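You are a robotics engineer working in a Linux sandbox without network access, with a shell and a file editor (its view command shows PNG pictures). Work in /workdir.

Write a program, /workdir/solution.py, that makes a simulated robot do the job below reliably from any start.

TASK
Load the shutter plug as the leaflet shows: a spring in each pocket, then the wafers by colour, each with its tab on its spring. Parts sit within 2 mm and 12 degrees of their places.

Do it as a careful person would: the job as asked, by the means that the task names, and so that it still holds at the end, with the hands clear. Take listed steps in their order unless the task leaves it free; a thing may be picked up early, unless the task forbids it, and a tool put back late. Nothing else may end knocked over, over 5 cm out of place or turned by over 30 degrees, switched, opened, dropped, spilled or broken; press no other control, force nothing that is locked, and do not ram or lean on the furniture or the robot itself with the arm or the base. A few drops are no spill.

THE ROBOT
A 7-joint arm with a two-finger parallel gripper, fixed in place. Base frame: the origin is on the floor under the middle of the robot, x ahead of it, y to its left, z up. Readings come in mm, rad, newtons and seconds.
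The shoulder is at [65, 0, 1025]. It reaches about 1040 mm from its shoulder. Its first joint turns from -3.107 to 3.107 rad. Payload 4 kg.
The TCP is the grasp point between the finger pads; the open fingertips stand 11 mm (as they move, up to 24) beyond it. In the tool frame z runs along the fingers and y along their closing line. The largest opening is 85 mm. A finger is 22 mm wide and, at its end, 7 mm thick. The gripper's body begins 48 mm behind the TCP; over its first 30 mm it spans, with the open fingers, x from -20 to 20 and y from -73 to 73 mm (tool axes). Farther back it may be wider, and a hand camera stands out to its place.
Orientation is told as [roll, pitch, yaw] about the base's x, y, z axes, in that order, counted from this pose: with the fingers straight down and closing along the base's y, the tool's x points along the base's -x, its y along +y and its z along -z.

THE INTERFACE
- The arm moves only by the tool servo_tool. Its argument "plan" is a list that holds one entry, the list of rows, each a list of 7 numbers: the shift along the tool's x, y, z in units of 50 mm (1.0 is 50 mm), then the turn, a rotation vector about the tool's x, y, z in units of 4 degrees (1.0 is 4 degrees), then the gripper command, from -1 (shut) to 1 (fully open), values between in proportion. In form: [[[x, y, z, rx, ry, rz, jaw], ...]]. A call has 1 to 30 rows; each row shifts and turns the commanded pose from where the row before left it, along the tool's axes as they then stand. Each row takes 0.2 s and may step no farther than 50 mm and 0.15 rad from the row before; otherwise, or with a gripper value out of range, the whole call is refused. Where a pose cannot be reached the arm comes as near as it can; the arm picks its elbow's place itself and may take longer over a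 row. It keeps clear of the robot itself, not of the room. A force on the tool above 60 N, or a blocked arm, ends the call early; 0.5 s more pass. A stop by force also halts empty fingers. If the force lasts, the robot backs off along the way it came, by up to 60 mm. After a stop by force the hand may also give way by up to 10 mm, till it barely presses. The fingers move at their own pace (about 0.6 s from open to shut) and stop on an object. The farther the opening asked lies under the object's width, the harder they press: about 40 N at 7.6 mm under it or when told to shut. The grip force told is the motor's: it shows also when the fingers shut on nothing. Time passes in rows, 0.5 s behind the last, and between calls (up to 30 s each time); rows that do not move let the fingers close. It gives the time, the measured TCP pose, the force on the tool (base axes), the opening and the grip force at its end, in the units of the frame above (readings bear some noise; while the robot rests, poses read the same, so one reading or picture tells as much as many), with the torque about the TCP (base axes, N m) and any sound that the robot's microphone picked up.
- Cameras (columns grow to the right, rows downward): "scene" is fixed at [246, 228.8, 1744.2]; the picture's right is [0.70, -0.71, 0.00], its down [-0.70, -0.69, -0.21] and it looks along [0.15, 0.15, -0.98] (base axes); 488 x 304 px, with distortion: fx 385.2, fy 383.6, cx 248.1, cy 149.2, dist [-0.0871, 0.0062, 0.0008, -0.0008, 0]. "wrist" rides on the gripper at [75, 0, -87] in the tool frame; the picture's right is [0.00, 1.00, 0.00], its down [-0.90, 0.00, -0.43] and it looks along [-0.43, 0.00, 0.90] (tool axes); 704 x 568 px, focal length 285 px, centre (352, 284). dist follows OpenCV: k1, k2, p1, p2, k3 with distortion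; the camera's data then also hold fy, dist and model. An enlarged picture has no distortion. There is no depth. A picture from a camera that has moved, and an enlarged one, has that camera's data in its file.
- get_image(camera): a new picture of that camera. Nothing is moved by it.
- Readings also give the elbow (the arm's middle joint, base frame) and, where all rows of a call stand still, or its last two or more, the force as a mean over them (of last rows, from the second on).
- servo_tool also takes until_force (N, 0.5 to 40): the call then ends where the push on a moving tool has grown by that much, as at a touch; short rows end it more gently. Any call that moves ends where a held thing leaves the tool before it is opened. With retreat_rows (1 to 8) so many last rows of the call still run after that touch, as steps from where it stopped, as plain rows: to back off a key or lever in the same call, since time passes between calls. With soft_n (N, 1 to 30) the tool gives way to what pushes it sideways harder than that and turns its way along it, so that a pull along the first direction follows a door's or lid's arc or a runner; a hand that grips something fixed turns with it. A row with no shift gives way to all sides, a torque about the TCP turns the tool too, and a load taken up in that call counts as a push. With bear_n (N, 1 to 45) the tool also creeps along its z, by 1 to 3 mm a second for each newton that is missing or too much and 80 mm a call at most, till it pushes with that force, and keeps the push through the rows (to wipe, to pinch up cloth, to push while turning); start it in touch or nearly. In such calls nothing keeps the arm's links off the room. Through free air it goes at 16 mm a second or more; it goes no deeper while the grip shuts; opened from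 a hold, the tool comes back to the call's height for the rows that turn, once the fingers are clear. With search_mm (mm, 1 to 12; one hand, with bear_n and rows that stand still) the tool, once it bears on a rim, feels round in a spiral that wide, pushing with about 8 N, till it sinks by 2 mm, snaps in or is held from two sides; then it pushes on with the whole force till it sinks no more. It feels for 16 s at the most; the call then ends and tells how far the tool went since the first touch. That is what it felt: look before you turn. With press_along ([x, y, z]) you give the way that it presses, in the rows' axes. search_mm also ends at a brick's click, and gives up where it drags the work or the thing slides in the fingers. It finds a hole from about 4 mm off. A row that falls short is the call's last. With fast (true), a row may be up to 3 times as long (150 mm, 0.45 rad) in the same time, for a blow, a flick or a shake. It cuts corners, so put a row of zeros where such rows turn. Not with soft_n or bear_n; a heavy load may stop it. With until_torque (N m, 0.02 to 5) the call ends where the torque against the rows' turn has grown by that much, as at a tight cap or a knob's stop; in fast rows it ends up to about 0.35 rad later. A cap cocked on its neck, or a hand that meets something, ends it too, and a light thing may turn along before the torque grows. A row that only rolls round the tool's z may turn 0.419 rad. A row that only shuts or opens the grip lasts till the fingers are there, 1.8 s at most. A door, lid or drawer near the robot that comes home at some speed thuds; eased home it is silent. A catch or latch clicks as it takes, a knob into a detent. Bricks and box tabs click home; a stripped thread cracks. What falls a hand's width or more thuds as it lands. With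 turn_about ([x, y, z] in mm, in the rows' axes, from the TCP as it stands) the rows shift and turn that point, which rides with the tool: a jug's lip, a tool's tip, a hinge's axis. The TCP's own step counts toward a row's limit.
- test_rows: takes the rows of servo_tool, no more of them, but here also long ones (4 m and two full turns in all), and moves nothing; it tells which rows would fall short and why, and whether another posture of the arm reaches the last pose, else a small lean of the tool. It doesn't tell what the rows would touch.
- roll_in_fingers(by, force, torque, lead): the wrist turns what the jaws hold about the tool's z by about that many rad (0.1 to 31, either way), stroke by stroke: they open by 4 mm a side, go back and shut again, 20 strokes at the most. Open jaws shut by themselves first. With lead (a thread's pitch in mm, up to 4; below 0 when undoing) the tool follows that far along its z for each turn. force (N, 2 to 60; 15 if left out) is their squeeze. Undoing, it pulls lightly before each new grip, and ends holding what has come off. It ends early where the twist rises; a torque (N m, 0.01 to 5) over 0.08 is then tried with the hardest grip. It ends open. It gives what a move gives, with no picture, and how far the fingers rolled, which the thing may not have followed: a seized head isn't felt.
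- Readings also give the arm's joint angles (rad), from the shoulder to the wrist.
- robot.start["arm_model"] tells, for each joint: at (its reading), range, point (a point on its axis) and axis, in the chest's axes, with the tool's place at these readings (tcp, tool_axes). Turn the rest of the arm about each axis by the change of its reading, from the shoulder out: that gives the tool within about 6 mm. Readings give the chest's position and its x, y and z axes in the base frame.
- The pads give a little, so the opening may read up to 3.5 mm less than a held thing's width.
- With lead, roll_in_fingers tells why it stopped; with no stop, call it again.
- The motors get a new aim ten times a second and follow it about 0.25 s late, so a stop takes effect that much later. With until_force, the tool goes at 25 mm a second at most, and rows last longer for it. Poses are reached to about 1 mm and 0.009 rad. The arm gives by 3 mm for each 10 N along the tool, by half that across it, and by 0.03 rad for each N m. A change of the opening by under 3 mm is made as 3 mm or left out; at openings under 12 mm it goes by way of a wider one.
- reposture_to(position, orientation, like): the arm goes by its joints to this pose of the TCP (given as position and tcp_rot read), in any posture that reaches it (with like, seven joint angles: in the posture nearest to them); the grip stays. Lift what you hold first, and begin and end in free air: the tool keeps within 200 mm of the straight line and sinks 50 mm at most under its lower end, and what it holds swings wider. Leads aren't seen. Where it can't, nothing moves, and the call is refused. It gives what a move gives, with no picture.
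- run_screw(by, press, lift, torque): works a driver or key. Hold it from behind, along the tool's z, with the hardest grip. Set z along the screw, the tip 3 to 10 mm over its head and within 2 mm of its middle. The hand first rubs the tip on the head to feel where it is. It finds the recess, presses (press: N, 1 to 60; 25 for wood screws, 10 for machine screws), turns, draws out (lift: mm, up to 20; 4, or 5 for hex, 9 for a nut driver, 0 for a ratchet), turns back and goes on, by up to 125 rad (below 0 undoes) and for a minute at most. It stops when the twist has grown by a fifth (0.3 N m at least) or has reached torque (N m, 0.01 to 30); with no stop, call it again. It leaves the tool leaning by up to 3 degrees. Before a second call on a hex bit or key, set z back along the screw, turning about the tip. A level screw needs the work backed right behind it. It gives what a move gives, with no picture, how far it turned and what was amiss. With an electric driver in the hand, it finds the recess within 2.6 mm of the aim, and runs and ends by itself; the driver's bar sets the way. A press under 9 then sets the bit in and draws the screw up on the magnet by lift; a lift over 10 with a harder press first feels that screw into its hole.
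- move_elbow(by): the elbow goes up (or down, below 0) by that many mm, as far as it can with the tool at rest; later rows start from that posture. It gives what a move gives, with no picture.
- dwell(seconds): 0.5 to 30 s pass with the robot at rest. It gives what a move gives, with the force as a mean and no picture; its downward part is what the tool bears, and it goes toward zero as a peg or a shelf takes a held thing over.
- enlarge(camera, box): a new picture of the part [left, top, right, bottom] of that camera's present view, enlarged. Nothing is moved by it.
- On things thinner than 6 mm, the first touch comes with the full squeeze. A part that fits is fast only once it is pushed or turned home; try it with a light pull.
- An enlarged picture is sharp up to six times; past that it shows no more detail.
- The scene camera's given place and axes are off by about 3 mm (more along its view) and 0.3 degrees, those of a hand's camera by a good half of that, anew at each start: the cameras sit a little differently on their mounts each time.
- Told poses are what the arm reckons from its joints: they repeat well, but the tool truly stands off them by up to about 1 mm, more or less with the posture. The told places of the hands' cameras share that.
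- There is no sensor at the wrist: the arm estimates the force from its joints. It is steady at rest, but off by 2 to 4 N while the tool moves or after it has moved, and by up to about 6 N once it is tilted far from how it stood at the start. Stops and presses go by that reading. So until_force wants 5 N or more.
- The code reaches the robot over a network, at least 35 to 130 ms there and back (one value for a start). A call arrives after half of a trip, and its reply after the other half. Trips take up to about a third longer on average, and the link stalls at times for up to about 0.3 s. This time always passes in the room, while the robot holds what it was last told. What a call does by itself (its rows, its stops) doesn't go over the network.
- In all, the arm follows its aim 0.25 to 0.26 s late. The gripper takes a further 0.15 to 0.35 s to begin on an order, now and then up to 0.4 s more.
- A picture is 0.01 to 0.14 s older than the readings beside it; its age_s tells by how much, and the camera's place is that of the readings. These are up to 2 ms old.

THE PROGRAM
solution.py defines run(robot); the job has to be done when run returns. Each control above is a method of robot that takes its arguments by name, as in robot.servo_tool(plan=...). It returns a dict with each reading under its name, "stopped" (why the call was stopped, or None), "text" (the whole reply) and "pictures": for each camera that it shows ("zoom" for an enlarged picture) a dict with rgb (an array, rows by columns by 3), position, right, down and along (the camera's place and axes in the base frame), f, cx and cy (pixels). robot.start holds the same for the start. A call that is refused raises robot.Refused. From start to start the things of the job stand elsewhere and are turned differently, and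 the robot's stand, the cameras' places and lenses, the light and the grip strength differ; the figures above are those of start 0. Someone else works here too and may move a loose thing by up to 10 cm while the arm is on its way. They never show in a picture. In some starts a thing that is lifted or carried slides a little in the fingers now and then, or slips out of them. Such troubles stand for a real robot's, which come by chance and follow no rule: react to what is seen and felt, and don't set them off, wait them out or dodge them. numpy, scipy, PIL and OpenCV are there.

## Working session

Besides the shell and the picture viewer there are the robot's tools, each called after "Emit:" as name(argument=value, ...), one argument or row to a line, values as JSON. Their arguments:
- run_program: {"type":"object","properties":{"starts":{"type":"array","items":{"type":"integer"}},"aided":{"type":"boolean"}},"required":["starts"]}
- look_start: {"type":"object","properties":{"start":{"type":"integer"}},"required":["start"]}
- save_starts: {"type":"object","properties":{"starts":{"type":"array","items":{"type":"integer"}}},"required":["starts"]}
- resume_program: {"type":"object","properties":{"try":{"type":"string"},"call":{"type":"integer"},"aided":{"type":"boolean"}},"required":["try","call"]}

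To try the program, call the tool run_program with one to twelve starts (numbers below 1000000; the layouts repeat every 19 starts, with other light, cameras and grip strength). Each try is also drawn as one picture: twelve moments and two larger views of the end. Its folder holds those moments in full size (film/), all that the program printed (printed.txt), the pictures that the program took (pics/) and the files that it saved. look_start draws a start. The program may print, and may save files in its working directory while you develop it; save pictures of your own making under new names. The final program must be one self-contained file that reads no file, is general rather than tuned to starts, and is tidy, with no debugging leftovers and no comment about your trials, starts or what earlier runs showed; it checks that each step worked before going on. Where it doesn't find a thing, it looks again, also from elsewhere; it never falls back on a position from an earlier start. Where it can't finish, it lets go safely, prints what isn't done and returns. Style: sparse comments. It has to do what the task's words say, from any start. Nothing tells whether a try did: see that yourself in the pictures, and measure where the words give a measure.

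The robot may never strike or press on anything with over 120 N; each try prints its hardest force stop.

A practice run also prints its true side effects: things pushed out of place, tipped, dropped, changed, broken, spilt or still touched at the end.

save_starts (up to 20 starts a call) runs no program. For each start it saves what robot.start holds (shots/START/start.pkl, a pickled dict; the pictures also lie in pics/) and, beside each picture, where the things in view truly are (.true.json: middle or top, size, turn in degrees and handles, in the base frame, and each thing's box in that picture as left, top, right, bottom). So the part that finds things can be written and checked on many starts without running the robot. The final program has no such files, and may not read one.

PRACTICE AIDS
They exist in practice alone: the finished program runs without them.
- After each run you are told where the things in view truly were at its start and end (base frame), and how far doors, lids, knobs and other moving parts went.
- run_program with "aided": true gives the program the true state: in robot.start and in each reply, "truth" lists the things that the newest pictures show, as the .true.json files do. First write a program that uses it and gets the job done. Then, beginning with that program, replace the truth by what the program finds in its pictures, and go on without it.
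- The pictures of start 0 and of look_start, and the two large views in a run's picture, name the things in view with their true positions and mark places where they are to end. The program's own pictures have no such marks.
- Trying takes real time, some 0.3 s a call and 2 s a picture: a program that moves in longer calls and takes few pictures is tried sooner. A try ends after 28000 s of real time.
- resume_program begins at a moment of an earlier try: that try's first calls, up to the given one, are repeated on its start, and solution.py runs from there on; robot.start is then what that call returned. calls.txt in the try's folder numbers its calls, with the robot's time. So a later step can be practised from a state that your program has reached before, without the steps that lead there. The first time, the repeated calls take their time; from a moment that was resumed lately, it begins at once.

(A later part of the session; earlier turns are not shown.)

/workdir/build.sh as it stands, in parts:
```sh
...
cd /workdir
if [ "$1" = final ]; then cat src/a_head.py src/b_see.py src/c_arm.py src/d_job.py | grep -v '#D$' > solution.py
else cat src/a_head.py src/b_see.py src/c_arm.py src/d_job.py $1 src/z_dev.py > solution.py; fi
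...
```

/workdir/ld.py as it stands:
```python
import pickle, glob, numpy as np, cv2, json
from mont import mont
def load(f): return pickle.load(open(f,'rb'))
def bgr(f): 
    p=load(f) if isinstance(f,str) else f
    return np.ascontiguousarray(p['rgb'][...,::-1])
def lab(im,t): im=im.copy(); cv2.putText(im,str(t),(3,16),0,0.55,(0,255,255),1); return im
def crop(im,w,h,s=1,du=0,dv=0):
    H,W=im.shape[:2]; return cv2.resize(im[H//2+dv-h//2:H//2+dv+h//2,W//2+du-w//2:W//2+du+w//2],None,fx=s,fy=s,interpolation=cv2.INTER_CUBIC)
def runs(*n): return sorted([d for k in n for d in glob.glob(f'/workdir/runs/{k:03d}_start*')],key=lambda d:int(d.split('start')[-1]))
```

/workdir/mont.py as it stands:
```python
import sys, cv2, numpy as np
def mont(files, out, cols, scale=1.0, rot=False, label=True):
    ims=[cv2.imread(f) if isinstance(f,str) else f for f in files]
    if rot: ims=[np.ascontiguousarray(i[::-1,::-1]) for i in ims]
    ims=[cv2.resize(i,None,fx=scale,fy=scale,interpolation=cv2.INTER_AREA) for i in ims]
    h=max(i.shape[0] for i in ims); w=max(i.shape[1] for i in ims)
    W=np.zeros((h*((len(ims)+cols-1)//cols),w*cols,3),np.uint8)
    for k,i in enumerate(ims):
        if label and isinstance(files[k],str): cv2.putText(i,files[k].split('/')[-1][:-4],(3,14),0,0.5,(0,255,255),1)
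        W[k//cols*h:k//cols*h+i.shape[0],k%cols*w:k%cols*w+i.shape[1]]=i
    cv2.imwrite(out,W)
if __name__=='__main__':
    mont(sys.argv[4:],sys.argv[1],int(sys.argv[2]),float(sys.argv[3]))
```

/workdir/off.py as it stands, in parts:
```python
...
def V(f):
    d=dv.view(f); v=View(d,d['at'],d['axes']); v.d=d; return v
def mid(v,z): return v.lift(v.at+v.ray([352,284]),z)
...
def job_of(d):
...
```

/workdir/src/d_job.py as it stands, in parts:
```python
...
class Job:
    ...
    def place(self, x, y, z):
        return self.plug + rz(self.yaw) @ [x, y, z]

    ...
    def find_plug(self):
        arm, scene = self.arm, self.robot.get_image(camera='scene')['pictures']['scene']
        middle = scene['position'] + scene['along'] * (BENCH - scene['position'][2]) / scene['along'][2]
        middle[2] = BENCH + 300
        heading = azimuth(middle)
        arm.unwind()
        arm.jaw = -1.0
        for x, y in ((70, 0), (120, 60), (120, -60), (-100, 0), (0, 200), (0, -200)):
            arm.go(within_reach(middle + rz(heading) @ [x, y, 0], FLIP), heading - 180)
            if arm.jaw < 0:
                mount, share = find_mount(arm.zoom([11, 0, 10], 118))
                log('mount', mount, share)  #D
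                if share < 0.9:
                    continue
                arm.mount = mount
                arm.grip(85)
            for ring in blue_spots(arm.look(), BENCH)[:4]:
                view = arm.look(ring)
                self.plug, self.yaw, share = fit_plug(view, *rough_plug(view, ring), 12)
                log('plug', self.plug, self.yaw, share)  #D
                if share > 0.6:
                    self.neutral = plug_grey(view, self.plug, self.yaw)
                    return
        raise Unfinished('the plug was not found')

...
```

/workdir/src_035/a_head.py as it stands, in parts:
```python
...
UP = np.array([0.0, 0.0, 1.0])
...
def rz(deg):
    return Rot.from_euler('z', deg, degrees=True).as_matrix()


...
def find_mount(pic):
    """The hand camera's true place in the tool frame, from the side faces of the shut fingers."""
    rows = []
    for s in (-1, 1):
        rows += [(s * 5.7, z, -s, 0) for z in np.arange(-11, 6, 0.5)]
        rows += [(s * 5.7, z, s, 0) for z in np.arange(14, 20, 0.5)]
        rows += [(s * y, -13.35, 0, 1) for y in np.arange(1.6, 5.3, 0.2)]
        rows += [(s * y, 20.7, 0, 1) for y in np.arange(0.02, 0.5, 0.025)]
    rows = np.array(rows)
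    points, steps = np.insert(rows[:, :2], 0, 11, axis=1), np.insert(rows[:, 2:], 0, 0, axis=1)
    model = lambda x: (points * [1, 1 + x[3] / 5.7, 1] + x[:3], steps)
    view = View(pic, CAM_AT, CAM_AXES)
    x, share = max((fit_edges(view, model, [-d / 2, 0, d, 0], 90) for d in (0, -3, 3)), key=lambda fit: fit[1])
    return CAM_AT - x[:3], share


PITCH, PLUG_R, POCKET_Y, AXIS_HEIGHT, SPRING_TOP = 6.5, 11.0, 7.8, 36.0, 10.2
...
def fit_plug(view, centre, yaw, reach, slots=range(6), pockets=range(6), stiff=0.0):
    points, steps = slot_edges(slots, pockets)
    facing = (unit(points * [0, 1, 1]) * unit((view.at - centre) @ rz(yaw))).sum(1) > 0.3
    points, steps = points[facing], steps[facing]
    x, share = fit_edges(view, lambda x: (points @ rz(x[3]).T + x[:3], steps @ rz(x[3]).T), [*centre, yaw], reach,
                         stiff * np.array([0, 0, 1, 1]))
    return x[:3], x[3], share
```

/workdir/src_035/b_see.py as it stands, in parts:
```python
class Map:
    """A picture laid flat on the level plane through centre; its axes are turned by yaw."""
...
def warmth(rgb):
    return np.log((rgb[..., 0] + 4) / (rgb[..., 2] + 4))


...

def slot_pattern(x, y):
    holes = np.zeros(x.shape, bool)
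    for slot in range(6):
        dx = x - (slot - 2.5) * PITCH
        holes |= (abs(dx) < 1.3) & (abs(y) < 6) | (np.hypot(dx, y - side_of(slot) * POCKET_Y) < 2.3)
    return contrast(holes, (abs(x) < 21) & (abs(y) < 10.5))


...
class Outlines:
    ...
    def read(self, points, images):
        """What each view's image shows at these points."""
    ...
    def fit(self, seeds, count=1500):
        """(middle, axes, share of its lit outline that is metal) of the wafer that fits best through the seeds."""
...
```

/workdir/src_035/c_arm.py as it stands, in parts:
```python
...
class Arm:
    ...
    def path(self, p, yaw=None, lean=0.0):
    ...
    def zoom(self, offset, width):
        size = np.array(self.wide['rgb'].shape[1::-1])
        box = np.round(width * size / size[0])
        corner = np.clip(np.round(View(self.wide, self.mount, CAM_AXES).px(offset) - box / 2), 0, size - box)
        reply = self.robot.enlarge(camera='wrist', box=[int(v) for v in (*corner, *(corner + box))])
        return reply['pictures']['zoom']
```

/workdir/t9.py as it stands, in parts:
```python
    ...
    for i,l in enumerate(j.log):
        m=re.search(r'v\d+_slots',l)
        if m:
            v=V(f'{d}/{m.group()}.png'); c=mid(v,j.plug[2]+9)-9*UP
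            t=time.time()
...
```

```bash
cd /workdir && sed -n 420,780p src/d_job.py
```

```text
        arm.read(arm.reply, sync=True)
        arm.rise(arm.p[2] + 25)
        tag('missed'); arm.look(arm.at([5, 0, 35]), 200)  #D
        if arm.gap > 1 and arm.reply['grasp_force'] > 5:
            self.missed, heading = self.free_place()
            self.set_down(self.missed, self.held, heading)

    def recover(self):
        """Frees the hand after a miss and looks for what may have fallen there."""
        self.let_go()
        self.arm.unwind()
        self.dismissed, self.rack = [], None
        if self.wood:
            self.survey(self.missed)
            self.spots.sort(key=lambda spot: np.linalg.norm((spot - self.missed)[:2]))
        self.missed = None

    def find_rack(self):
        self.arm.jaw, self.metals = 1.0, {}
        for x, y in ((80, 40), (120, 130), (80, -60), (-120, 40)):
            view, _ = self.overview(x, y)
            self.rack = find_rack(view, self.place(80, -40, RACK_HEIGHT - AXIS_HEIGHT), self.wood)
            log('rack', self.rack)  #D
            if self.rack:
                centre, yaw = self.rack
                self.rack = centre, self.yaw + (yaw - self.yaw + 90) % 180 - 90
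                return
        raise Unfinished('the wafer rack was not found')

    def racked_wafer(self, metal):
        """(top, direction of the tab) of a wafer of this metal in the rack, or None."""
        if self.rack is None:
            self.find_rack()
        self.arm.jaw = jaw_for(AJAR)
        for k in sorted(range(6), key=lambda k: self.metals.get(k) != metal):
            if self.metals.get(k, metal) != metal:
                continue
            centre, yaw = self.rack
            along = [(k - 2.5) * RACK_PITCH, 0, WAFER_TOP - RACK_HEIGHT]
            top = centre + rz(yaw) @ along
            tag('wafer')  #D
            found = wafer_from_above(self.look_down(top, CLOSE_LOOK, yaw - 90), top, yaw)
            log('wafer', k, found)  #D
            self.metals[k] = found and found[3]
            if found:
                top, yaw, tab = found[:3]
                self.rack = top - rz(yaw) @ along, yaw
                if self.metals[k] == metal:
                    self.metals[k] = None
                    if tab:
                        return top, tab * rz(yaw)[:, 1]

    def sight_wafer(self, spot, metal):
        """Finds a loose wafer of this metal from three sides: (what was seen, its middle, its axes), or None."""
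        self.arm.jaw = jaw_for(AJAR)
        near = np.append(spot[:2], self.bench + 15)
        tag('three', 3)  #D
        views = [self.look_down(near, CLOSE_LOOK, self.yaw - 90, 190, aside) for aside in ((0, 0), (85, 85), (85, -85))]
        seen = Outlines(views, near, self.bench, self.wood)
        for _ in range(3):
            seeds = seen.hull(12)
            if len(seeds) < 20:
                break
            middle, turn, share = seen.fit(seeds)
            log('pose', (middle - self.plug) @ rz(self.yaw) + [0, 0, 36], turn[2], share, len(seeds), metal_of(seen.colour(middle, turn), self.neutral))  #D
            if share < 0.72 or self.on_cradle(middle) and middle[2] > self.plug[2] - 8:
                break
            racked = turn[2, 1] > 0.94 and abs(middle[2] + 10.5 - self.bench - WAFER_TOP) < 2.2
            if not racked and metal_of(seen.colour(middle, turn), self.neutral) == metal:
                return seen, middle, turn
            seen.erase(middle, turn)

    def things_round(self, seen, body):
        """Points on the tops of the things round a wafer."""
        flat = Map(seen.views[0], np.append(seen.near[:2], self.bench + RACK_HEIGHT), 0, 45, 1.0)
        plate = (abs((flat.points - self.plug) @ rz(self.yaw)[:, :2]) < PLATE + 4).all(-1)
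        points = flat.points.copy()
        points[..., 2] = self.bench + np.select(
            [self.on_cradle(points), (abs((points - self.plug) @ rz(self.yaw)[:, :2]) < PLATE).all(-1),
             flat.wider_than(self.wood.other(flat), 12) & ~plate], [47, 8, RACK_HEIGHT])
        points = np.vstack([points.reshape(-1, 3), seen.solid])
        return points[cKDTree(body[:, :2]).query(points[:, :2])[0] > 2]

    def wafer_grip(self, things, body, yaw, x, faces):
        """Plans a grip from above with the wafer's middle at the tool's x: (depth, place of the tips, width)."""
        R = down(yaw)
        origin = body.mean(0) - x * R[:, 0]
        between = abs((body - origin) @ R[:, 0]) < 11
        if between.mean() < 0.3 or self.leaflet_room(origin + 100 * R[:, 0])[0] < -25:
            return -99, origin, 0
        body = body[between]
        across = (body - origin) @ R[:, 1]
        origin, width = origin + (across.max() + across.min()) / 2 * R[:, 1], np.ptp(across)
        along, out = (abs((things - origin) @ R[:, :2]) - [11, max(width + 6, AJAR) / 2]).T
        # Above its tip a finger grows thicker.
        clear = things[:, 2] - np.where(out < 8.5, 0, 1.8 * out - 12)
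        tips = max(clear[along < 1.5].max(initial=self.bench), body[:, 2].min(), body[:, 2].max() - 12)
        sides = [body] if faces else [body[across < across.min() + 1], body[across > across.max() - 1]]
        return min(side[:, 2].max() for side in sides) - tips, np.append(origin[:2], tips), width

    def best_wafer_grip(self, things, body, turn):
        """(depth, place of the tips, width, yaw, whether by the faces) of the best grip on a loose wafer."""
        grips = []
        for axis, square, skew, x in product((0, 2), (-90, 90), (0, 15, -15), (-12, -8, -4, 0, 4, 8, 12)):
            if abs(turn[2, axis]) < 0.75 and (axis or not skew):
                yaw = bearing(turn[:, axis]) + square + skew
                depth, tips, width = self.wafer_grip(things, body, yaw, x, axis == 2)
                merit = (3 * np.clip(depth, -9, 0) + min(depth, 8) / 4 + axis / 2 + turn[:, 1] @ down(yaw)[:, 0] / 2
                         - abs(x + 4) / 12 - abs(skew) / 15 + self.chance.uniform(0, 0.2 * self.misses))
                grips.append((merit, depth, tips, width, yaw, axis == 2))
        return max(grips, key=lambda grip: grip[0])[1:]

    def drag_wafer(self, things, body):
        """Draws a wafer away from what keeps the fingers from it, with the shut fingertips pressed on it."""
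        arm, top = self.arm, np.append(body.mean(0)[:2], body[:, 2].max())
        walls = (things[things[:, 2] > top[2] - 1] - top) * [1, 1, 0]
        if not len(walls):
            raise Missed('the fingers have no room at the wafer')
        away = -unit((walls / (walls ** 2).sum(1, keepdims=True) ** 2).sum(0))
        side = 1 if self.leaflet_room(top - 100 * away)[0] > -25 else -1
        arm.jaw = -1.0
        self.move(top + 30 * UP, [8 * side, 0, TIP], bearing(side * away))
        for _ in range(5):
            arm.touch((0, 0, 2), arm.at([0, 0, TIP])[2] - top[2] + 6)
            if arm.at([0, 0, TIP])[2] < top[2] + 2:
                break
            arm.shift(-2 * side, 0, -3)
        tag('drag'); arm.look(top, 160)  #D
        log('drag', away @ rz(self.yaw), arm.at([0, 0, TIP]) - top)  #D
        arm.shift(0, 0, 1)
        arm.shift(-20 * side, 0, 0, 2)
        tag('drag'); arm.look(top, 160)  #D
        arm.shift(0, 0, -15, 5)
        return top + 12 * away

    def regrip_flat(self, middle, side):
        """Lays a wafer that is held flat on the cradle's plate, its top overhanging, and takes it anew aslant.

        Its top lies toward that side of the tool's x. Gives its lower end's place in the tool.
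        """
        arm, along = self.arm, rz(self.yaw)[:, 0]
        on_edge = [middle + side * (11 - OVERHANG), 0, TIP]
        self.move(self.ledge + 14 * UP, on_edge, self.yaw + 90 - 90 * side)
        arm.align(on_edge, self.ledge + 6 * UP)
        arm.touch((0, 0, 2), 12)
        log('laid', (arm.at(on_edge) - self.ledge) @ rz(self.yaw), arm.gap)  #D
        foot = arm.at(on_edge) + (22 - OVERHANG) * along + UP
        arm.grip(22)
        tag('prop'); arm.look(self.ledge, 160)  #D
        on_edge = [9.5 - OVERHANG, 0, TIP]
        self.move(self.ledge + 14 * UP, on_edge, self.yaw, LEAN - 90)
        arm.align(on_edge, self.ledge + 6 * UP)
        arm.touch((1, 0, 2), 12)
        tag('prop'); arm.look(self.ledge, 160)  #D
        arm.grip(9)
        log('regrip', (arm.at(on_edge) - self.ledge) @ rz(self.yaw), arm.gap)  #D
        tag('prop'); arm.look(self.ledge, 160)  #D
        self.check_hold(14.0, 1.5)
        foot = arm.R.T @ (foot - arm.p) * [1, 0, 1]
        arm.shift(-4, 0, -10)
        return foot

    def shift_wafer(self, things, body, turn, place, heading):
        """Brings a loose wafer one step nearer to standing free; gives its new place."""
        arm = self.arm
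        depth, tips, width, yaw, faces = self.best_wafer_grip(things, body, turn)
        log('shift', depth, tips - body.mean(0), width, yaw, faces)  #D
        if depth < -1:
            return self.drag_wafer(things, body)
        arm.jaw = jaw_for(max(width + 6, AJAR))
        over = np.append(tips[:2], body[:, 2].max() + 4)
        self.move(over + 6 * UP, [0, 0, TIP], yaw)
        arm.align([0, 0, TIP], over)
        arm.touch((0, 0, 2), over[2] - tips[2] + 4, False)
        tag('flat'); arm.look(body.mean(0), 160)  #D
        top, body = turn[:, 1] @ arm.R, (body - arm.p) @ arm.R
        middle = (body[:, 0].max() + body[:, 0].min()) / 2
        self.held = np.array([middle, 0, max(body[:, 2].max(), TIP)])
        arm.grip(max(width - 5, 0))
        tilt = np.degrees(np.arctan2(top[0], -top[2]))
        log('flat held', arm.gap, arm.at([0, 0, TIP]) - tips, 'tilt', tilt, middle)  #D
        if not max(width - 5, 0) + 1.2 < arm.gap < 16 or arm.shift(0, 0, -8)[2] < -5:
            arm.grip(arm.gap + 10)
            raise Missed('the fingers do not hold the wafer')
        if not faces and abs(abs(tilt) - 90) < 10 and abs(middle) < 6:
            foot, lean = self.regrip_flat(middle, np.sign(tilt)), LEAN
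        else:
            lean = min(tilt, LEAN) if -35 < tilt < (110 if faces else 50) else LEAN if abs(tilt) > 135 else 0
            up = down(heading, lean)[2]
            lowest = min((body @ up).min(), CORNER @ up, CORNER * [-1, 1, 1] @ up)
            foot = (body.mean(0) + up * (lowest - body.mean(0) @ up)) * [1, 0, 1]
        self.set_down(place, foot, heading, lean)
        return place

    def loose_wafer(self, spot, slot):
        """(top, direction of the tab) once the slot's wafer at this spot stands ready to be taken, or None."""
        free = None
        for _ in range(10):
            self.arm.unwind()
            found = self.sight_wafer(spot, CODE[slot])
            if found is None:
                if free:
                    self.survey(spot)
                return None
            seen, middle, turn = found
            body = WAFER @ turn.T + middle
            things = self.things_round(seen, body)
            self.spots = []
            if turn[2, 1] > 0.985:
                if self.wafer_grip(things, body, bearing(-side_of(slot) * turn[:, 0]), 4, True)[0] > WAFER_GRIP:
                    return middle + 11 * turn[:, 1], turn[:, 0]
            free = free or self.free_place()
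            spot = self.shift_wafer(things, body, turn, *free)
        raise Missed('the wafer does not stand up')

    def fetch_wafer(self, slot):
        """Takes up the slot's wafer by its faces; gives the place of its lower end in the tool."""
        arm, offset = self.arm, np.array([4.0, 0, TIP - WAFER_GRIP])
        found, stale = None, self.rack is not None
        while found is None:
            loose = bool(self.spots)
            if loose:
                self.dismissed.append(self.spots.pop(0))
                found = self.loose_wafer(self.dismissed[-1], slot)
            else:
                found = self.racked_wafer(CODE[slot])
                if found is None and stale:
                    self.rack, stale = None, False
                elif found is None:
                    self.survey_on(f'{CODE[slot]} wafer')
        self.dismissed = []
        top, tab = found
        self.move(top + (WAFER_GRIP + 9) * UP, offset, bearing(-side_of(slot) * tab))
        if not loose:
            tag('pre')  #D
            seen, share = wafer_from_side(arm.look(top), top, arm.R, 24)
            log('side', (seen - top) @ arm.R, share)  #D
            if share < 0.5 or np.linalg.norm(seen - top) > 1.8:
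                raise Missed('the wafer is not where it was')
            top = seen
        arm.align(offset, top + (WAFER_GRIP + 4) * UP)
        if not arm.lower(7, WAFER_GRIP - 3):
            raise Missed('something is in the way of the fingers')
        held = self.held = arm.R.T @ (top - 22 * UP - arm.p) * [1, 0, 1]
        arm.grip(0)
        log('held', held, arm.gap)  #D
        self.check_hold(2.0)
        arm.shift(0, 0, -15, 3, 0)
        return held

    def seat_wafer(self, slot, held):
        """Sets the wafer's end into its slot, as far as the fingers clear the others, and lets it down."""
        arm = self.arm
        goal = lambda: self.place((slot - 2.5) * PITCH, 0, 17.5)
        self.move(goal() + 8 * UP, held, self.yaw - 90)
        self.check_hold(2.0)
        tag('wheld')  #D
        self.follow_plug(arm.look(self.place((slot - 2.5) * PITCH, 0, 10)))
        for across, along in ((0, 0), (0.6, 0), (-0.6, 0), (0, 0.5), (0, -0.5), (1.2, 0), (-1.2, 0)):
            arm.align(held + [across, along, 0], goal())
            log('slot', slot, across, along, (arm.at(held) - self.plug) @ rz(self.yaw))  #D
            if arm.lower(4, 3, 3, 3) and arm.lower(round(self.tips_over_seat() - 1.5)):
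                log('release', (arm.at(held) - self.plug) @ rz(self.yaw))  #D
                tag('wrel'); arm.look(self.place((slot - 2.5) * PITCH, 0, 10))  #D
                arm.grip(AJAR)
                arm.shift(0, 0, -16, 4)
                return self.press_down(slot)
            log('blocked at', (arm.at(held) - self.plug) @ rz(self.yaw))  #D
            arm.shift(0, 0, -round((goal()[2] - arm.at(held)[2]) + 2))
            tag('wblock'); arm.look(self.place((slot - 2.5) * PITCH, 0, 10))  #D
            self.check_hold(2.0)
        raise Missed('the wafer does not go into its slot')

    def tips_over_seat(self):
        return self.arm.at([0, 0, TIP])[2] - self.plug[2] - WAFER_SEAT

    def press_down(self, slot):
        """Brings the shut fingertips down to where a seated wafer's top is, in case it has stuck on its way."""
        arm = self.arm
        tag('wcheck'); arm.look(arm.at([4, 0, 40]))  #D
        arm.grip(0)
        for _ in range(3):
            way = round(self.tips_over_seat() - 0.3)
            if way < 1 or arm.lower(*[3] * (way // 3), *[1] * (way % 3)):
                break
            log('stuck', self.tips_over_seat())  #D
            arm.shift(0, 0, -3)
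        log('pressed', self.tips_over_seat())  #D
        stuck = self.tips_over_seat() > 1.6
        arm.shift(0, 0, -20, 5, 0)
        if stuck:
            return self.pull_wafer(slot)
        self.seated.add(slot)
        self.open = [other for other in self.open if other != slot]

    def pull_wafer(self, slot):
        """Takes out a wafer that is not right in its slot and stands it on the bench."""
        arm, offset = self.arm, np.array([0, 0, TIP])
        top = self.place((slot - 2.5) * PITCH, 0, WAFER_SEAT)
        place, heading = self.free_place()
        arm.grip(9)
        self.move(top + 26 * UP, offset, self.yaw - 90)
        arm.align(offset, top + 20 * UP)
        arm.touch((0, 0, 2), 24)
        self.held = offset + [0, 0, 20]
        arm.grip(0)
        log('pulled', arm.gap, self.tips_over_seat())  #D
        self.check_hold(2.0)
        arm.shift(0, 0, -30, 3, 0)
        self.set_down(place, self.held, heading)
        self.survey(place)

    def next_wafer(self):
        """Loads one more wafer, or takes out one that is wrong; False when all are in."""
        tag('slots')  #D
        view, plug, yaw = self.inspect(self.yaw - 90)
        states = slot_states(view, plug, yaw, plug_grey(view, plug, yaw))
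        log('tabs', states)  #D
        self.open = [slot for slot in range(6) if states[slot] is None]
        self.seated -= set(self.open)
        for slot in range(6):
            if states[slot] not in (None, (CODE[slot], True)):
                self.pull_wafer(slot)
                return True
            if states[slot] and slot not in self.seated:
                self.move(self.place((slot - 2.5) * PITCH, 0, 32), [4, 0, TIP], self.yaw - 90)
                self.press_down(slot)
                return True
        if self.open:
            self.seat_wafer(self.open[0], self.fetch_wafer(self.open[0]))
        return None in states

    def work(self):
        self.repeat(self.get_bearings)
        self.repeat(self.next_spring)
        self.search_for(patches, 16, sorted(TILES, key=lambda tile: np.hypot(tile[0] - 100, tile[1] + 60)))
        self.repeat(lambda: self.measure_plug(self.yaw - 90, 20))
        self.repeat(self.next_wafer)
        self.move(self.place(0, 0, 40), [10, 0, TIP], self.yaw); tag('end'); self.arm.look(self.place(0, 0, 10))  #D

    def withdraw(self):
        """Leaves the hand empty and well above the bench."""
        for step in (self.let_go, lambda: self.arm.rise(READY[2])):
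            try:
                step()
            except (Missed, ValueError, self.robot.Refused) as problem:
                print('While withdrawing:', problem)


def run(robot):
    job = Job(robot)
    try:
        job.work()
        print('Done: six springs and six wafers are in.')
    except Exception as problem:
        if not isinstance(problem, Unfinished): traceback.print_exc(file=sys.stdout)  #D
        springs = [slot + 1 for slot in sorted(job.empty)]
        wafers = [slot + 1 for slot in range(6) if slot not in job.seated]
        print(f'Not done ({problem}). Counted from the blue end, springs {springs} and wafers {wafers} are not in.')
    job.withdraw()
```

```bash
cd /workdir && cat src/x_prop.py src/x_drop.py; cat off.py; cat sm.sh sw.sh dv.py; ls runs | tail -30; nproc
```

```text
def work(self):
    a = self.arm
    self.find_plug(); self.measure_plug(self.yaw - 90); self.learn_bench()
    self.search_for(patches, 16, TILES)
    n = [0]
    def step():
        held = self.fetch_wafer(1 if n[0] == 0 else 1)
        log('GOT', n[0], a.reply['t'])
        if n[0] >= 5 or a.reply['t'] > 900: return False
        n[0] += 1
        place, heading = self.free_place()
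        if n[0] % 2 == 0: place = self.place(-12 if n[0] % 4 else 20, -43, -AXIS_HEIGHT)
        self.set_down(place, held, self.yaw - 90)
        a.go(a.p + (place[2] + 16 - a.at([0, 0, TIP])[2]) * UP); a.shift(0, 14 if n[0] % 3 else -14, 0, 3); a.shift(0, 0, -20, 5)
        log('KNOCKED', n[0], a.reply['t'])
        self.spots, self.dismissed = [], []
        self.survey(place)
        self.spots.sort(key=lambda spot: np.linalg.norm((spot - place)[:2]))
        self.racked_wafer = lambda metal: None
        return True
    self.repeat(step, 'wafers')
_sight = Job.sight_wafer
def _sw(self, *a):
    if self.arm.reply['t'] > 1000: raise Unfinished('time')
    return _sight(self, *a)
Job.sight_wafer = _sw
Job.work = work

def work(self):
    a = self.arm
    self.find_plug(); self.learn_bench(); self.measure_plug(self.yaw - 90)
    self.search_for(patches, 16, sorted(TILES, key=lambda tile: np.hypot(tile[0] - 100, tile[1] + 60)))
    rng = np.random.default_rng(int(abs(self.plug[0] * 100)))
    for slot in range(4):
        state = dict(dropped=False)
        def step():
            held = self.fetch_wafer(slot)
            if not state['dropped']:
                state['dropped'] = True
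                here = a.p.copy(); rack = self.rack[0] if self.rack else here
                spot = [here, self.place(40, -24, 0), here, self.place(10, -70, 0), (rack + self.plug) / 2][rng.integers(5)]
                spot = np.append(spot[:2] + rng.uniform(-8, 8, 2), self.bench + rng.uniform(52, 66))
                self.move(spot, held, self.yaw - 90 + rng.uniform(-60, 60), rng.choice([0, 6])); a.grip(14); a.send([], 4)
                log('DROPPED', slot, CODE[slot], (spot - self.plug) @ rz(self.yaw), a.reply['t'])
                a.jaw = -1; a.send([], 4)
                raise Missed('dropped on purpose')
            self.seat_wafer(slot, held)
            log('SEATED', slot, a.reply['t'])
            return False
        self.repeat(step, 'wafers')
Job.work = work
import glob, re, os, sys, numpy as np
def log(*a): pass
def tag(*a): pass
exec(''.join(open(f'/workdir/src/{n}.py').read() for n in ('a_head','b_see','c_arm','d_job')))
from ld import *
import dv
np.set_printoptions(suppress=True,precision=2,linewidth=200,legacy='1.25')
def V(f):
    d=dv.view(f); v=View(d,d['at'],d['axes']); v.d=d; return v
def mid(v,z): return v.lift(v.at+v.ray([352,284]),z)
def nums(l): return [float(x) for x in re.findall(r'-?\d+\.?\d*(?:e-?\d+)?',l)]
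def job_of(d):
    L=open(d+'/log.txt').read().split('\n')
    j=Job.__new__(Job); j.chance=np.random.default_rng(0); j.misses=0; j.spots=[]; j.awkward=[]; j.rack=None; j.open=list(range(6))
    k=[i for i,l in enumerate(L) if l.startswith('plug ') and nums(l)[-1]>.6][0]
    n=nums(L[k]); name=re.search(r'v\d+_\w+',L[k-1]).group()
    j.neutral=plug_grey(V(f'{d}/{name}.png'),np.array(n[:3]),n[3])
    f=[nums(l) for l in L if l.startswith('fit')][:2]; f=np.mean(f,0); j.plug,j.yaw=f[:3],f[3]; j.bench=j.plug[2]-36
    v=V(sorted(glob.glob(d+'/*_over.png'))[0]); flat=Map(v,j.place(0,0,-36),j.yaw,(420,260),1.5)
    j.wood=Wood(flat.rgb[flat.away(j.place(0,-60,0))<130],j.neutral); j.leaflet_room=room_map(flat,leaflet_area(flat,j.wood)); j.front=front_edge(flat)
    j.log=L
    return j
def triples(d):
    fs=sorted(glob.glob(d+'/*_three.png'))
    return [fs[k:k+3] for k in range(0,len(fs)-2,3)]
#!/bin/bash
for d in /workdir/runs/$1_start*; do echo "== ${d##*/}"; grep -E "MISSED|astray|blocked|stuck|Not done|Error|rise|real|^free|perched|^corner held|^flat held" $d/log.txt | cut -c1-170; grep -E "^tabs|^pockets" $d/log.txt | tail -1; grep "^pressed" $d/log.txt | awk '{printf "%.1f ", $2}'; echo; done
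#!/bin/bash
for d in /workdir/runs/$1_start${2:-*}; do echo "=== ${d##*/}"; grep -E "^(DROPPED|GOT|KNOCKED|drag|laid|regrip|SEATED|MISSED|pose|shift|flat held|corner held|set down|stuck|pressed|pulled|blocked|Not done|Traceback|.*Error|astray|release|real)" $d/log.txt | cut -c1-${3:-130} | sed -E 's/([0-9]\.[0-9]{2})[0-9]+/\1/g'; done
import sys
from ld import *
def view(f):
    import importlib
    d=load(f[:-4]+'.pkl'); d['rgb']=cv2.imread(f[:-4]+'.png')[...,::-1]; return d
if __name__=='__main__':
    # run pattern cols w h scale
    r,pat,cols,w,h,s=sys.argv[1:7]; fs=sorted(f for p in pat.split(',') for f in glob.glob(f'/workdir/runs/{r}/v*_{p}.png'))
    a,b=(int(sys.argv[7]),int(sys.argv[8])) if len(sys.argv)>7 else (0,999)
    fs=[f for f in fs if a<=int(f.split('/')[-1][1:4])<=b]
    mont([lab(crop(cv2.imread(f),int(w),int(h),float(s)),f.split('/')[-2].split('start')[1]+':'+f.split('/')[-1][1:-4][:12]) for f in fs],'/tmp/a.png',int(cols))
032_start1
032_start11
032_start14
032_start5
032_start6
032_start9
033_start11
033_start14
033_start5
033_start9
034_start11
034_start14
034_start5
034_start9
035_start11
035_start14
035_start5
035_start9
036_start100
036_start101
036_start102
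036_start103
036_start104
036_start105
036_start106
036_start107
036_start108
036_start109
036_start110
036_start111
2
```

```bash
cd /workdir && python3 - <<'E'
import glob
from ld import *
fs=[]
for s in (100,105,106,110,102,111):
    g=sorted(glob.glob(f'runs/036_start{s}/v*_slots.png')); fs.append(g[-1]); 
mont([lab(crop(cv2.imread(f),704,568,0.75),f[5:]) for f in fs],'/tmp/a.png',3)
E
```

```text
(no output)
```

View /tmp/a.png

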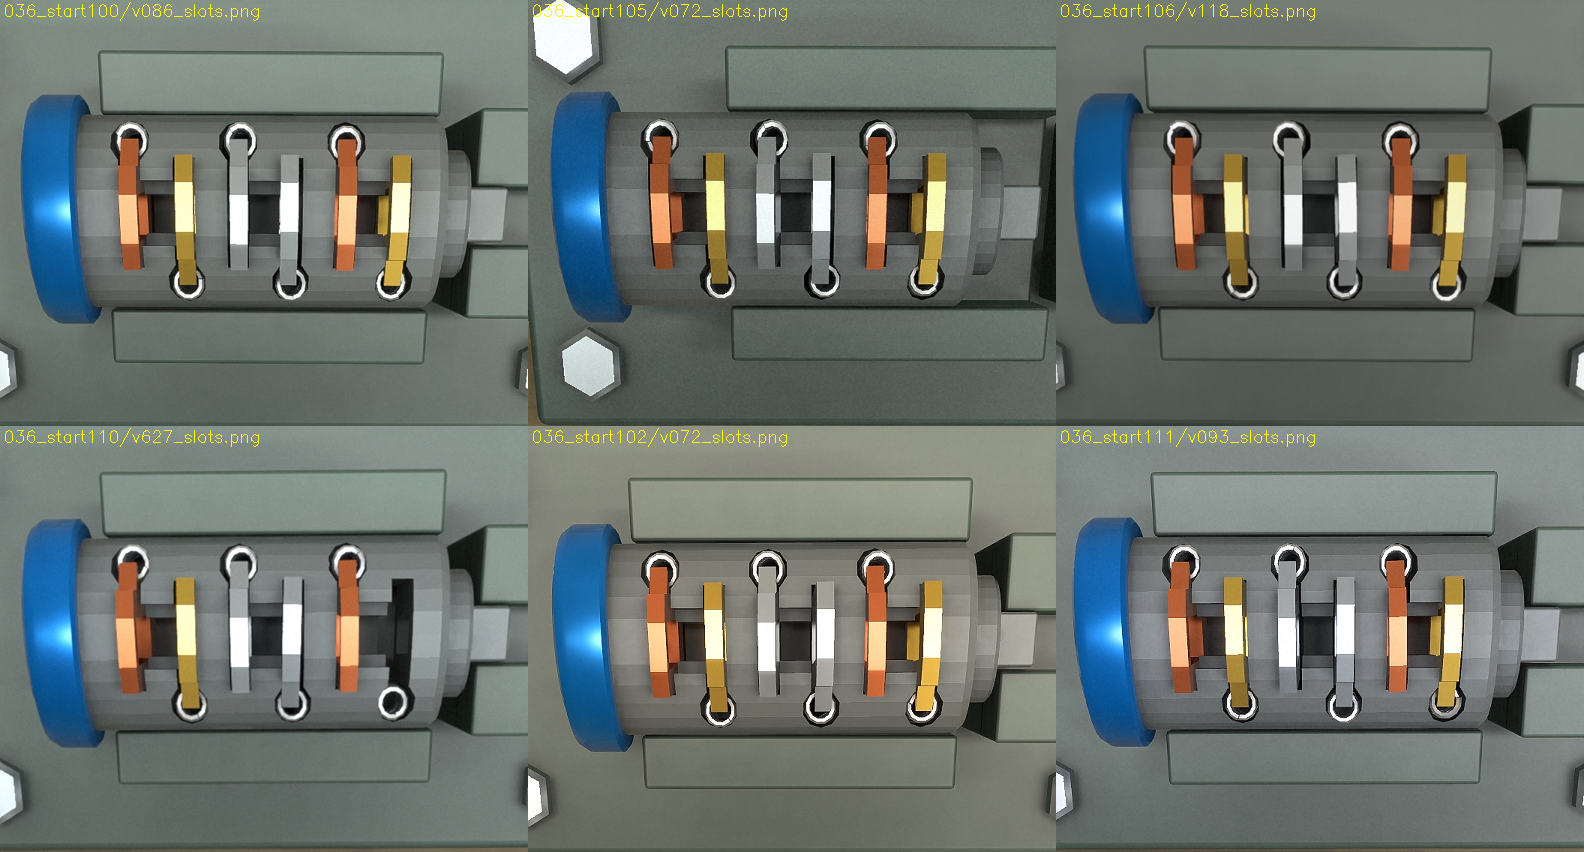

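```bash
cd /workdir && python3 - <<'E'
import re
s=open('src/a_head.py').read()
s=s.replace("for d in (0, -3, 3)), key=lambda fit: fit[1])","for d in range(-6, 7, 3)), key=lambda fit: fit[1])")
open('src/a_head.py','w').write(s)
s=open('src/d_job.py').read()
s=s.replace("arm.zoom([11, 0, 10], 118)","arm.zoom([11, 0, 3], 118)")
open('src/d_job.py','w').write(s)
E
cat > /tmp/t1.py <<'E'
import sys; sys.path.insert(0,'/workdir')
from off import *
import time
def slid_by(view, plug, yaw):
    flat = Map(view, plug + PLUG_R * UP, yaw, (45, 2), 0.1)
    blue = np.flatnonzero(((warmth(flat.rgb) < -0.55) & flat.seen).mean(0) > 0.5)
    return (blue[-1] - flat.mid[0]) * flat.res if len(blue) > 10 else None
for d in sorted(glob.glob('runs/036_start*')):
    try: j=job_of(d)
    except Exception as e: print(d,'skip'); continue
    out=[]
    for f in sorted(glob.glob(d+'/*_slots.png')+glob.glob(d+'/*_check.png'))[:16]:
        v=V(f); e=slid_by(v,j.plug,j.yaw)
        if e is None: out.append('None'); continue
        s=e+21
        fits=[fit_plug(v,j.place(s+dx,dy,0),j.yaw,0,[5] if 'slots' in f else range(6),stiff=20.0) for dx in (-1,0,1) for dy in (-1.2,-.6,0,.6,1.2)]
        p,t,sh=max(fits,key=lambda f:f[2]); q=(p-j.plug)@rz(j.yaw)
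        out.append(f'{f[-7]}{e-q[0]:.1f}/{q[1]:.1f}/{sh:.2f}')
    print(d[-3:],' '.join(out))
E
python3 /tmp/t1.py
```

```text
100 None None None None None None None o-22.6/0.4/0.99 o-22.6/0.4/0.99 o-22.7/0.3/0.98 o-22.7/0.4/0.88 o-22.7/0.5/0.89 o-22.7/0.6/0.83 o-22.7/0.7/0.83
101 None None None None None None None o-22.8/0.0/0.94 o-22.8/-0.1/0.97 o-22.7/-0.0/0.96 o-22.8/-0.1/0.96 o-22.7/-0.3/0.94 o-21.3/1.1/0.11 o-22.3/-1.4/0.26
102 None None None None None None None o-22.6/0.3/0.93 o-22.6/0.4/0.94 o-22.6/0.2/0.94 o-22.7/0.2/0.94 o-22.7/0.2/0.97 o-22.7/-0.1/0.95 o-22.6/0.2/0.84
103 None None None None None None None None o-22.7/0.6/0.96 o-22.7/0.7/0.93 o-22.6/0.6/0.93 o-22.7/0.5/0.89 o-22.7/0.6/0.91 o-22.7/0.4/0.91 o-22.6/0.4/0.77
104 None None None None None None None o-22.7/0.5/0.91 o-22.7/0.3/0.91 o-22.7/0.4/0.86 o-22.7/0.3/0.85 o-22.6/0.3/0.86 o-22.7/0.4/0.86 o-22.6/0.2/0.85 o-22.7/0.2/0.86 o-22.7/0.2/0.86
105 None None None None None None None o-22.8/0.3/0.95 o-22.8/0.4/0.92 o-22.7/0.3/0.89 o-22.7/0.5/0.77 o-22.7/0.2/0.78 o-22.7/0.2/0.85 o-22.7/0.2/0.73
106 None None None None None None None o-22.7/-0.8/0.32 o-22.8/0.3/0.89 o-22.7/0.5/0.94 o-22.7/0.1/0.89 o-22.7/0.2/0.90 o-22.7/0.1/0.90 o-22.8/0.4/0.73 o-22.7/0.1/0.73
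runs/036_start107 skip
runs/036_start108 skip
runs/036_start109 skip
110 None None None None None None None None None None None None None o-22.6/-0.2/0.90 o-22.7/0.1/0.88 o-22.6/0.2/0.90
111 None None None None None None None o-22.7/0.5/0.93 o-22.6/0.5/0.92 o-22.7/0.9/0.93 o-22.6/0.6/0.95 o-22.7/0.5/0.90 o-22.7/0.6/0.87 o-22.6/0.5/0.85 o-22.6/0.4/0.83
```

```bash
cd /workdir && grep -nE "^(slot [0-9] -?[0-9.]+ -?[0-9.]+ \[|lower|release|blocked|follow|pressed|stuck|held)" runs/036_start105/log.txt | tail -75 | cut -c1-140
```

```text
207:pressed 0.35235531617263405
221:lower 7 0.1 [631.1 252.1 795.1] [1.4, -2.1, 0.6]
222:lower 6 0.3 [631.1 251.8 789.3] [2.0, -2.2, 0.0]
223:held [ 4.16 -0.   37.47] 2.1
225:follow [-0.3   0.45 -0.34] 0.8904761904761904
226:slot 2 0 0 [-3.21 -0.16 17.7 ]
227:lower 4 -0.2 [489.2 388.9 826.8] [0.2, -0.6, -0.1]
228:lower 3 -0.5 [489.3 389.  823.5] [1.1, -2.4, 0.5]
229:lower 3 -0.4 [489.2 389.3 820.6] [-0.1, -0.7, 0.0]
230:lower 3 0.9 [489.5 389.4 818.9] [-0.9, -2.7, 3.0]
231:lower 5 -0.7 [489.5 389.1 813.2] [1.9, -1.3, 0.6]
232:release [-3.14  0.48 -0.1 ]
235:lower 3 -0.2 [489.3 388.6 825.9] [1.5, 1.1, 1.5]
236:lower 3 0.1 [489.2 388.8 823.2] [1.6, -2.5, 1.0]
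237:lower 3 0.1 [489.2 388.8 820.2] [1.3, -1.1, 0.8]
238:lower 3 -0.2 [489.6 389.2 816.9] [1.2, 1.2, 0.7]
239:lower 3 -0.4 [489.6 389.1 813.7] [-0.8, -2.2, 1.2]
240:lower 1 -0.3 [489.2 389.  812.8] [2.5, -0.8, 1.9]
241:pressed -0.04759668405949924
255:lower 7 0.0 [656.8 238.5 795.1] [1.1, -1.6, -0.9]
256:lower 6 0.1 [657.2 238.5 789.2] [-0.2, -1.1, 0.8]
257:held [ 3.85  0.   37.36] 2.1
259:follow [ 0.06  0.13 -0.  ] 0.8590604026845637
260:slot 3 0 0 [ 3.35  0.1  16.89]
261:lower 4 0.1 [490.6 388.5 826.2] [1.7, -2.5, 0.8]
262:lower 3 0.2 [490.7 388.5 823.3] [0.9, -0.1, 0.5]
263:lower 3 0.2 [490.7 388.9 820.3] [-0.2, -0.9, -0.6]
264:lower 3 0.9 [490.8 388.5 818. ] [1.6, -2.2, -1.7]
265:lower 4 -0.7 [491.  388.6 813.3] [1.0, -0.2, 0.2]
266:release [3.57 0.59 0.09]
269:lower 3 -0.1 [490.5 388.2 826.2] [1.7, -2.2, -1.2]
270:lower 3 0.0 [490.7 388.  823.3] [1.8, -2.4, -0.5]
271:lower 3 0.2 [490.7 388.4 820.5] [0.9, -1.4, -0.8]
272:lower 3 0.2 [490.6 388.3 817.5] [1.5, -0.6, -0.2]
273:lower 3 0.3 [490.6 388.3 814.6] [1.3, -2.1, -0.3]
274:lower 1 0.0 [490.7 388.3 813.3] [-0.4, -1.1, 1.7]
275:pressed 0.45230731621256837
289:lower 7 0.1 [693.4 195.2 794.4] [-0.7, -2.1, 0.7]
290:lower 6 -0.0 [692.9 195.3 788.3] [-0.4, -1.2, -1.1]
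291:held [ 3.94  0.   36.48] 2.1
293:follow [-0.15 -0.14 -0.01] 0.8095238095238095
294:slot 4 0 0 [ 9.82 -0.2  17.57]
295:lower 4 0.4 [490.  388.4 826.3] [2.1, -0.9, 0.1]
296:lower 3 0.6 [489.9 388.4 823.5] [0.7, -0.6, 0.2]
297:lower 3 0.5 [489.8 388.5 820.4] [1.3, -1.7, -1.0]
298:lower 3 0.5 [490.  388.3 817.4] [0.9, -1.1, -0.7]
299:lower 3 -0.1 [490.2 388.3 814.3] [-0.1, -2.1, -0.5]
300:release [9.82 0.08 1.97]
303:lower 3 -0.2 [489.9 388.3 827.1] [0.4, -0.4, -0.1]
304:lower 3 0.0 [489.9 388.4 824.3] [0.5, -0.2, 1.9]
305:lower 3 -0.2 [490.1 388.4 821.1] [0.6, -0.9, -0.3]
306:lower 3 0.0 [489.9 388.4 818.3] [1.1, -1.1, 4.3]
307:lower 3 0.0 [490.  388.6 815.3] [-0.7, -1.9, 0.6]
308:lower 1 -0.1 [489.9 388.4 814.2] [-0.4, -1.6, 0.7]
309:lower 1 0.1 [489.8 388.5 813.4] [0.1, -1.0, 0.2]
310:pressed 0.5522473162535562
324:lower 7 -0.4 [615.9 276.9 794.7] [1.2, -1.6, -0.4]
325:lower 6 -0.4 [615.5 277.  788.7] [1.5, -1.6, -0.1]
326:held [ 4.3  -0.   36.86] 2.1
328:follow [ 0.2  -0.13 -0.  ] 0.8636363636363636
329:slot 5 0 0 [16.49  0.13 16.99]
330:lower 4 0.0 [494.8 383.4 825.7] [1.3, -1.7, 0.8]
331:lower 3 0.1 [495.2 383.4 822.8] [1.0, -1.8, 0.1]
332:lower 3 0.1 [494.4 382.9 819.8] [0.6, 0.0, 1.6]
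333:lower 3 0.1 [494.5 382.9 816.8] [1.6, -0.2, -0.4]
334:lower 2 -0.3 [494.8 383.2 814.5] [0.5, -0.8, 0.7]
335:release [16.56  0.2   1.79]
338:lower 3 0.3 [494.7 383.  827.5] [1.2, -0.7, -0.3]
339:lower 3 0.2 [494.9 383.1 824.4] [2.5, -1.6, 0.3]
340:lower 3 0.3 [495.  383.3 821.5] [2.3, -0.9, 0.7]
341:lower 3 0.6 [494.8 383.3 818.8] [1.0, -0.8, 0.1]
342:lower 3 0.3 [494.8 383.2 815.5] [-2.1, -0.9, 0.0]
343:lower 1 0.6 [494.8 383.3 814.8] [0.0, -2.2, -0.5]
344:lower 1 0.5 [494.8 383.4 813.7] [1.7, -2.0, 1.8]
345:pressed 0.852295316237587
```

```bash
cd /workdir && python3 - <<'E'
import glob
from ld import *
fs=[]
for s in (100,105,106):
    g=sorted(glob.glob(f'runs/036_start{s}/v*_check.png')); fs.append(g[-1]); 
fs+=sorted(glob.glob(f'runs/036_start106/v*_slots.png'))[:1]
fs+=sorted(glob.glob(f'runs/036_start101/v*_slots.png'))[-2:]
mont([lab(crop(cv2.imread(f),704,568,0.75),f[5:]) for f in fs],'/tmp/a.png',3)
E
```

```text
(no output)
```

View /tmp/a.png

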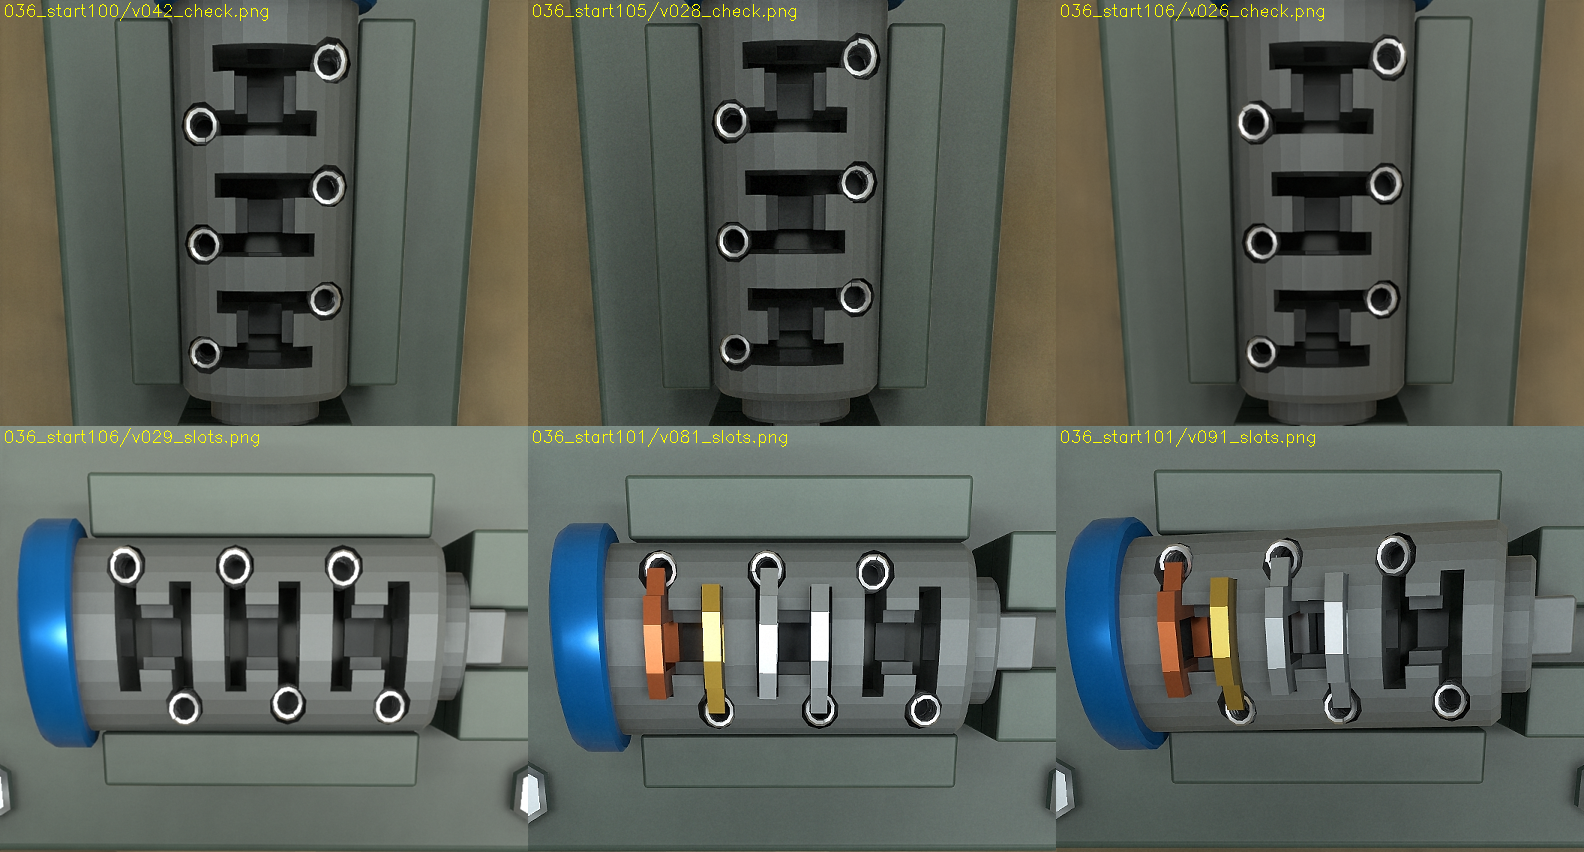

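```bash
cd /workdir && python3 - <<'E'
s=open('src/b_see.py').read()
s=s.replace('''def slot_pattern(x, y):''','''def slid_by(view, plug, yaw):
    """How far the plug has slid along its axis, told by the rim of its blue end; None if that is not seen."""
    flat = Map(view, plug + PLUG_R * UP, yaw, (45, 2), 0.1)
    blue = np.flatnonzero(((warmth(flat.rgb) < -0.55) & flat.seen).mean(0) > 0.5)
    return (blue[-1] - flat.mid[0]) * flat.res + 22.7 if len(blue) > 10 else None


def slot_pattern(x, y):''')
open('src/b_see.py','w').write(s)
E
cat > /tmp/t1.py <<'E'
import sys; sys.path.insert(0,'/workdir')
from off import *
import time
for d in sorted(glob.glob('runs/036_start*')):
    try: j=job_of(d)
    except Exception as e: continue
    out=[]; op=list(range(6)); L=j.log
    for i,l in enumerate(L):
        m=re.search(r'v\d+_slots',l)
        if l.startswith('tabs'): st=eval(l[5:].replace('np.True_','True').replace('np.False_','False')); op=[k for k in range(6) if st[k] is None]
        if l.startswith('pressed') and op: op=op[1:]
        if not m: continue
        v=V(f'{d}/{m.group()}.png'); s=slid_by(v,j.plug,j.yaw)
        if s is None: out.append('None'); continue
        t0=time.time()
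        fits=[fit_plug(v,j.place(s,dy,0),j.yaw,0,op,stiff=20.0) for dy in np.arange(-1.5,1.6,.3)]
        p,t,sh=max(fits,key=lambda f:f[2]); q=(p-j.plug)@rz(j.yaw)
        out.append(f'{len(op)}:{s-q[0]:.1f}/{q[1]:.1f}/{sh:.2f}/{sum(f[2]>sh-.1 for f in fits)}')
    print(d[-3:],' '.join(out), round(time.time()-t0,2))
E
python3 /tmp/t1.py; grep -h "^follow" runs/036_start*/log.txt | awk '{print $NF}' | sort -n | head -12
```

```text
100 6:0.1/0.4/0.99/5 5:0.1/0.4/1.00/6 4:0.0/0.3/0.99/5 3:-0.0/0.4/0.91/5 2:-0.0/0.5/0.90/5 1:0.0/0.6/0.83/6 0:0.0/0.7/0.83/5 0.24
101 6:-0.1/0.0/0.97/6 5:-0.1/-0.1/0.98/6 4:-0.0/-0.0/0.98/5 4:-0.0/-0.1/0.97/6 3:-0.0/-0.3/0.96/6 2:-0.3/-0.3/0.10/11 1:-0.6/0.5/0.43/3 0.34
102 6:0.1/0.3/0.96/5 5:0.1/0.4/0.96/6 4:0.1/0.2/0.96/6 3:0.0/0.2/0.96/6 2:0.1/0.2/0.97/6 1:0.0/-0.1/0.95/5 0:0.1/0.2/0.96/5 0.25
103 6:-0.0/0.6/0.98/5 5:0.0/0.7/0.96/5 4:0.1/0.7/0.95/5 3:0.0/0.5/0.92/6 2:0.0/0.6/0.93/5 1:-0.0/0.4/0.91/5 0:0.1/0.4/0.87/4 0.31
104 6:-0.0/0.5/0.95/6 5:0.0/0.3/0.95/5 4:-0.0/0.4/0.91/6 3:-0.0/0.3/0.89/5 2:0.1/0.3/0.88/5 2:-0.0/0.4/0.87/6 2:0.1/0.2/0.87/6 2:0.0/0.2/0.88/5 2:0.0/0.3/0.88/5 1:0.1/0.2/0.89/5 0:0.1/0.6/0.83/5 0.21
105 6:-0.1/0.3/0.97/6 5:-0.1/0.4/0.95/6 4:0.0/0.3/0.93/7 3:-0.0/0.5/0.83/4 2:0.0/0.2/0.81/6 1:-0.0/0.2/0.85/6 0:-0.0/0.2/0.83/5 0.24
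106 6:-0.1/0.5/0.95/6 5:-0.1/0.3/0.93/6 4:0.0/0.5/0.96/6 3:0.0/0.1/0.92/6 2:-0.0/0.2/0.90/6 1:0.0/0.1/0.90/5 0:-0.1/0.4/0.85/5 0:-0.0/0.1/0.84/5 0.22
110 6:0.1/-0.2/0.94/6 6:-0.0/0.1/0.93/5 6:0.1/0.2/0.95/5 6:-0.0/0.1/0.94/5 6:-0.0/0.1/0.95/5 6:0.0/0.2/0.95/6 6:0.0/0.1/0.93/5 6:0.0/0.3/0.94/5 6:0.0/0.3/0.94/5 5:0.0/-0.1/0.92/6 4:-0.1/0.2/0.92/6 3:-0.0/0.2/0.90/6 2:-0.0/0.0/0.90/5 1:-0.0/0.2/0.83/5 1:0.1/0.1/0.83/4 1:0.0/0.2/0.84/4 1:-0.1/0.1/0.81/4 1:-0.0/0.0/0.83/4 1:-0.0/0.1/0.83/4 0.21
111 6:0.0/0.5/0.96/5 6:0.1/0.5/0.96/5 5:0.0/0.9/0.96/5 4:0.1/0.6/0.97/5 3:0.0/0.5/0.92/6 2:0.0/0.6/0.89/5 1:0.1/0.5/0.85/6 0:0.1/0.4/0.83/5 0.2
0.5098039215686274
0.5406162464985994
0.5601092896174863
0.5714285714285714
0.5819672131147541
0.5895316804407713
0.5938375350140056
0.5966386554621849
0.5966386554621849
0.6147540983606558
0.6198347107438017
0.6274509803921569
```

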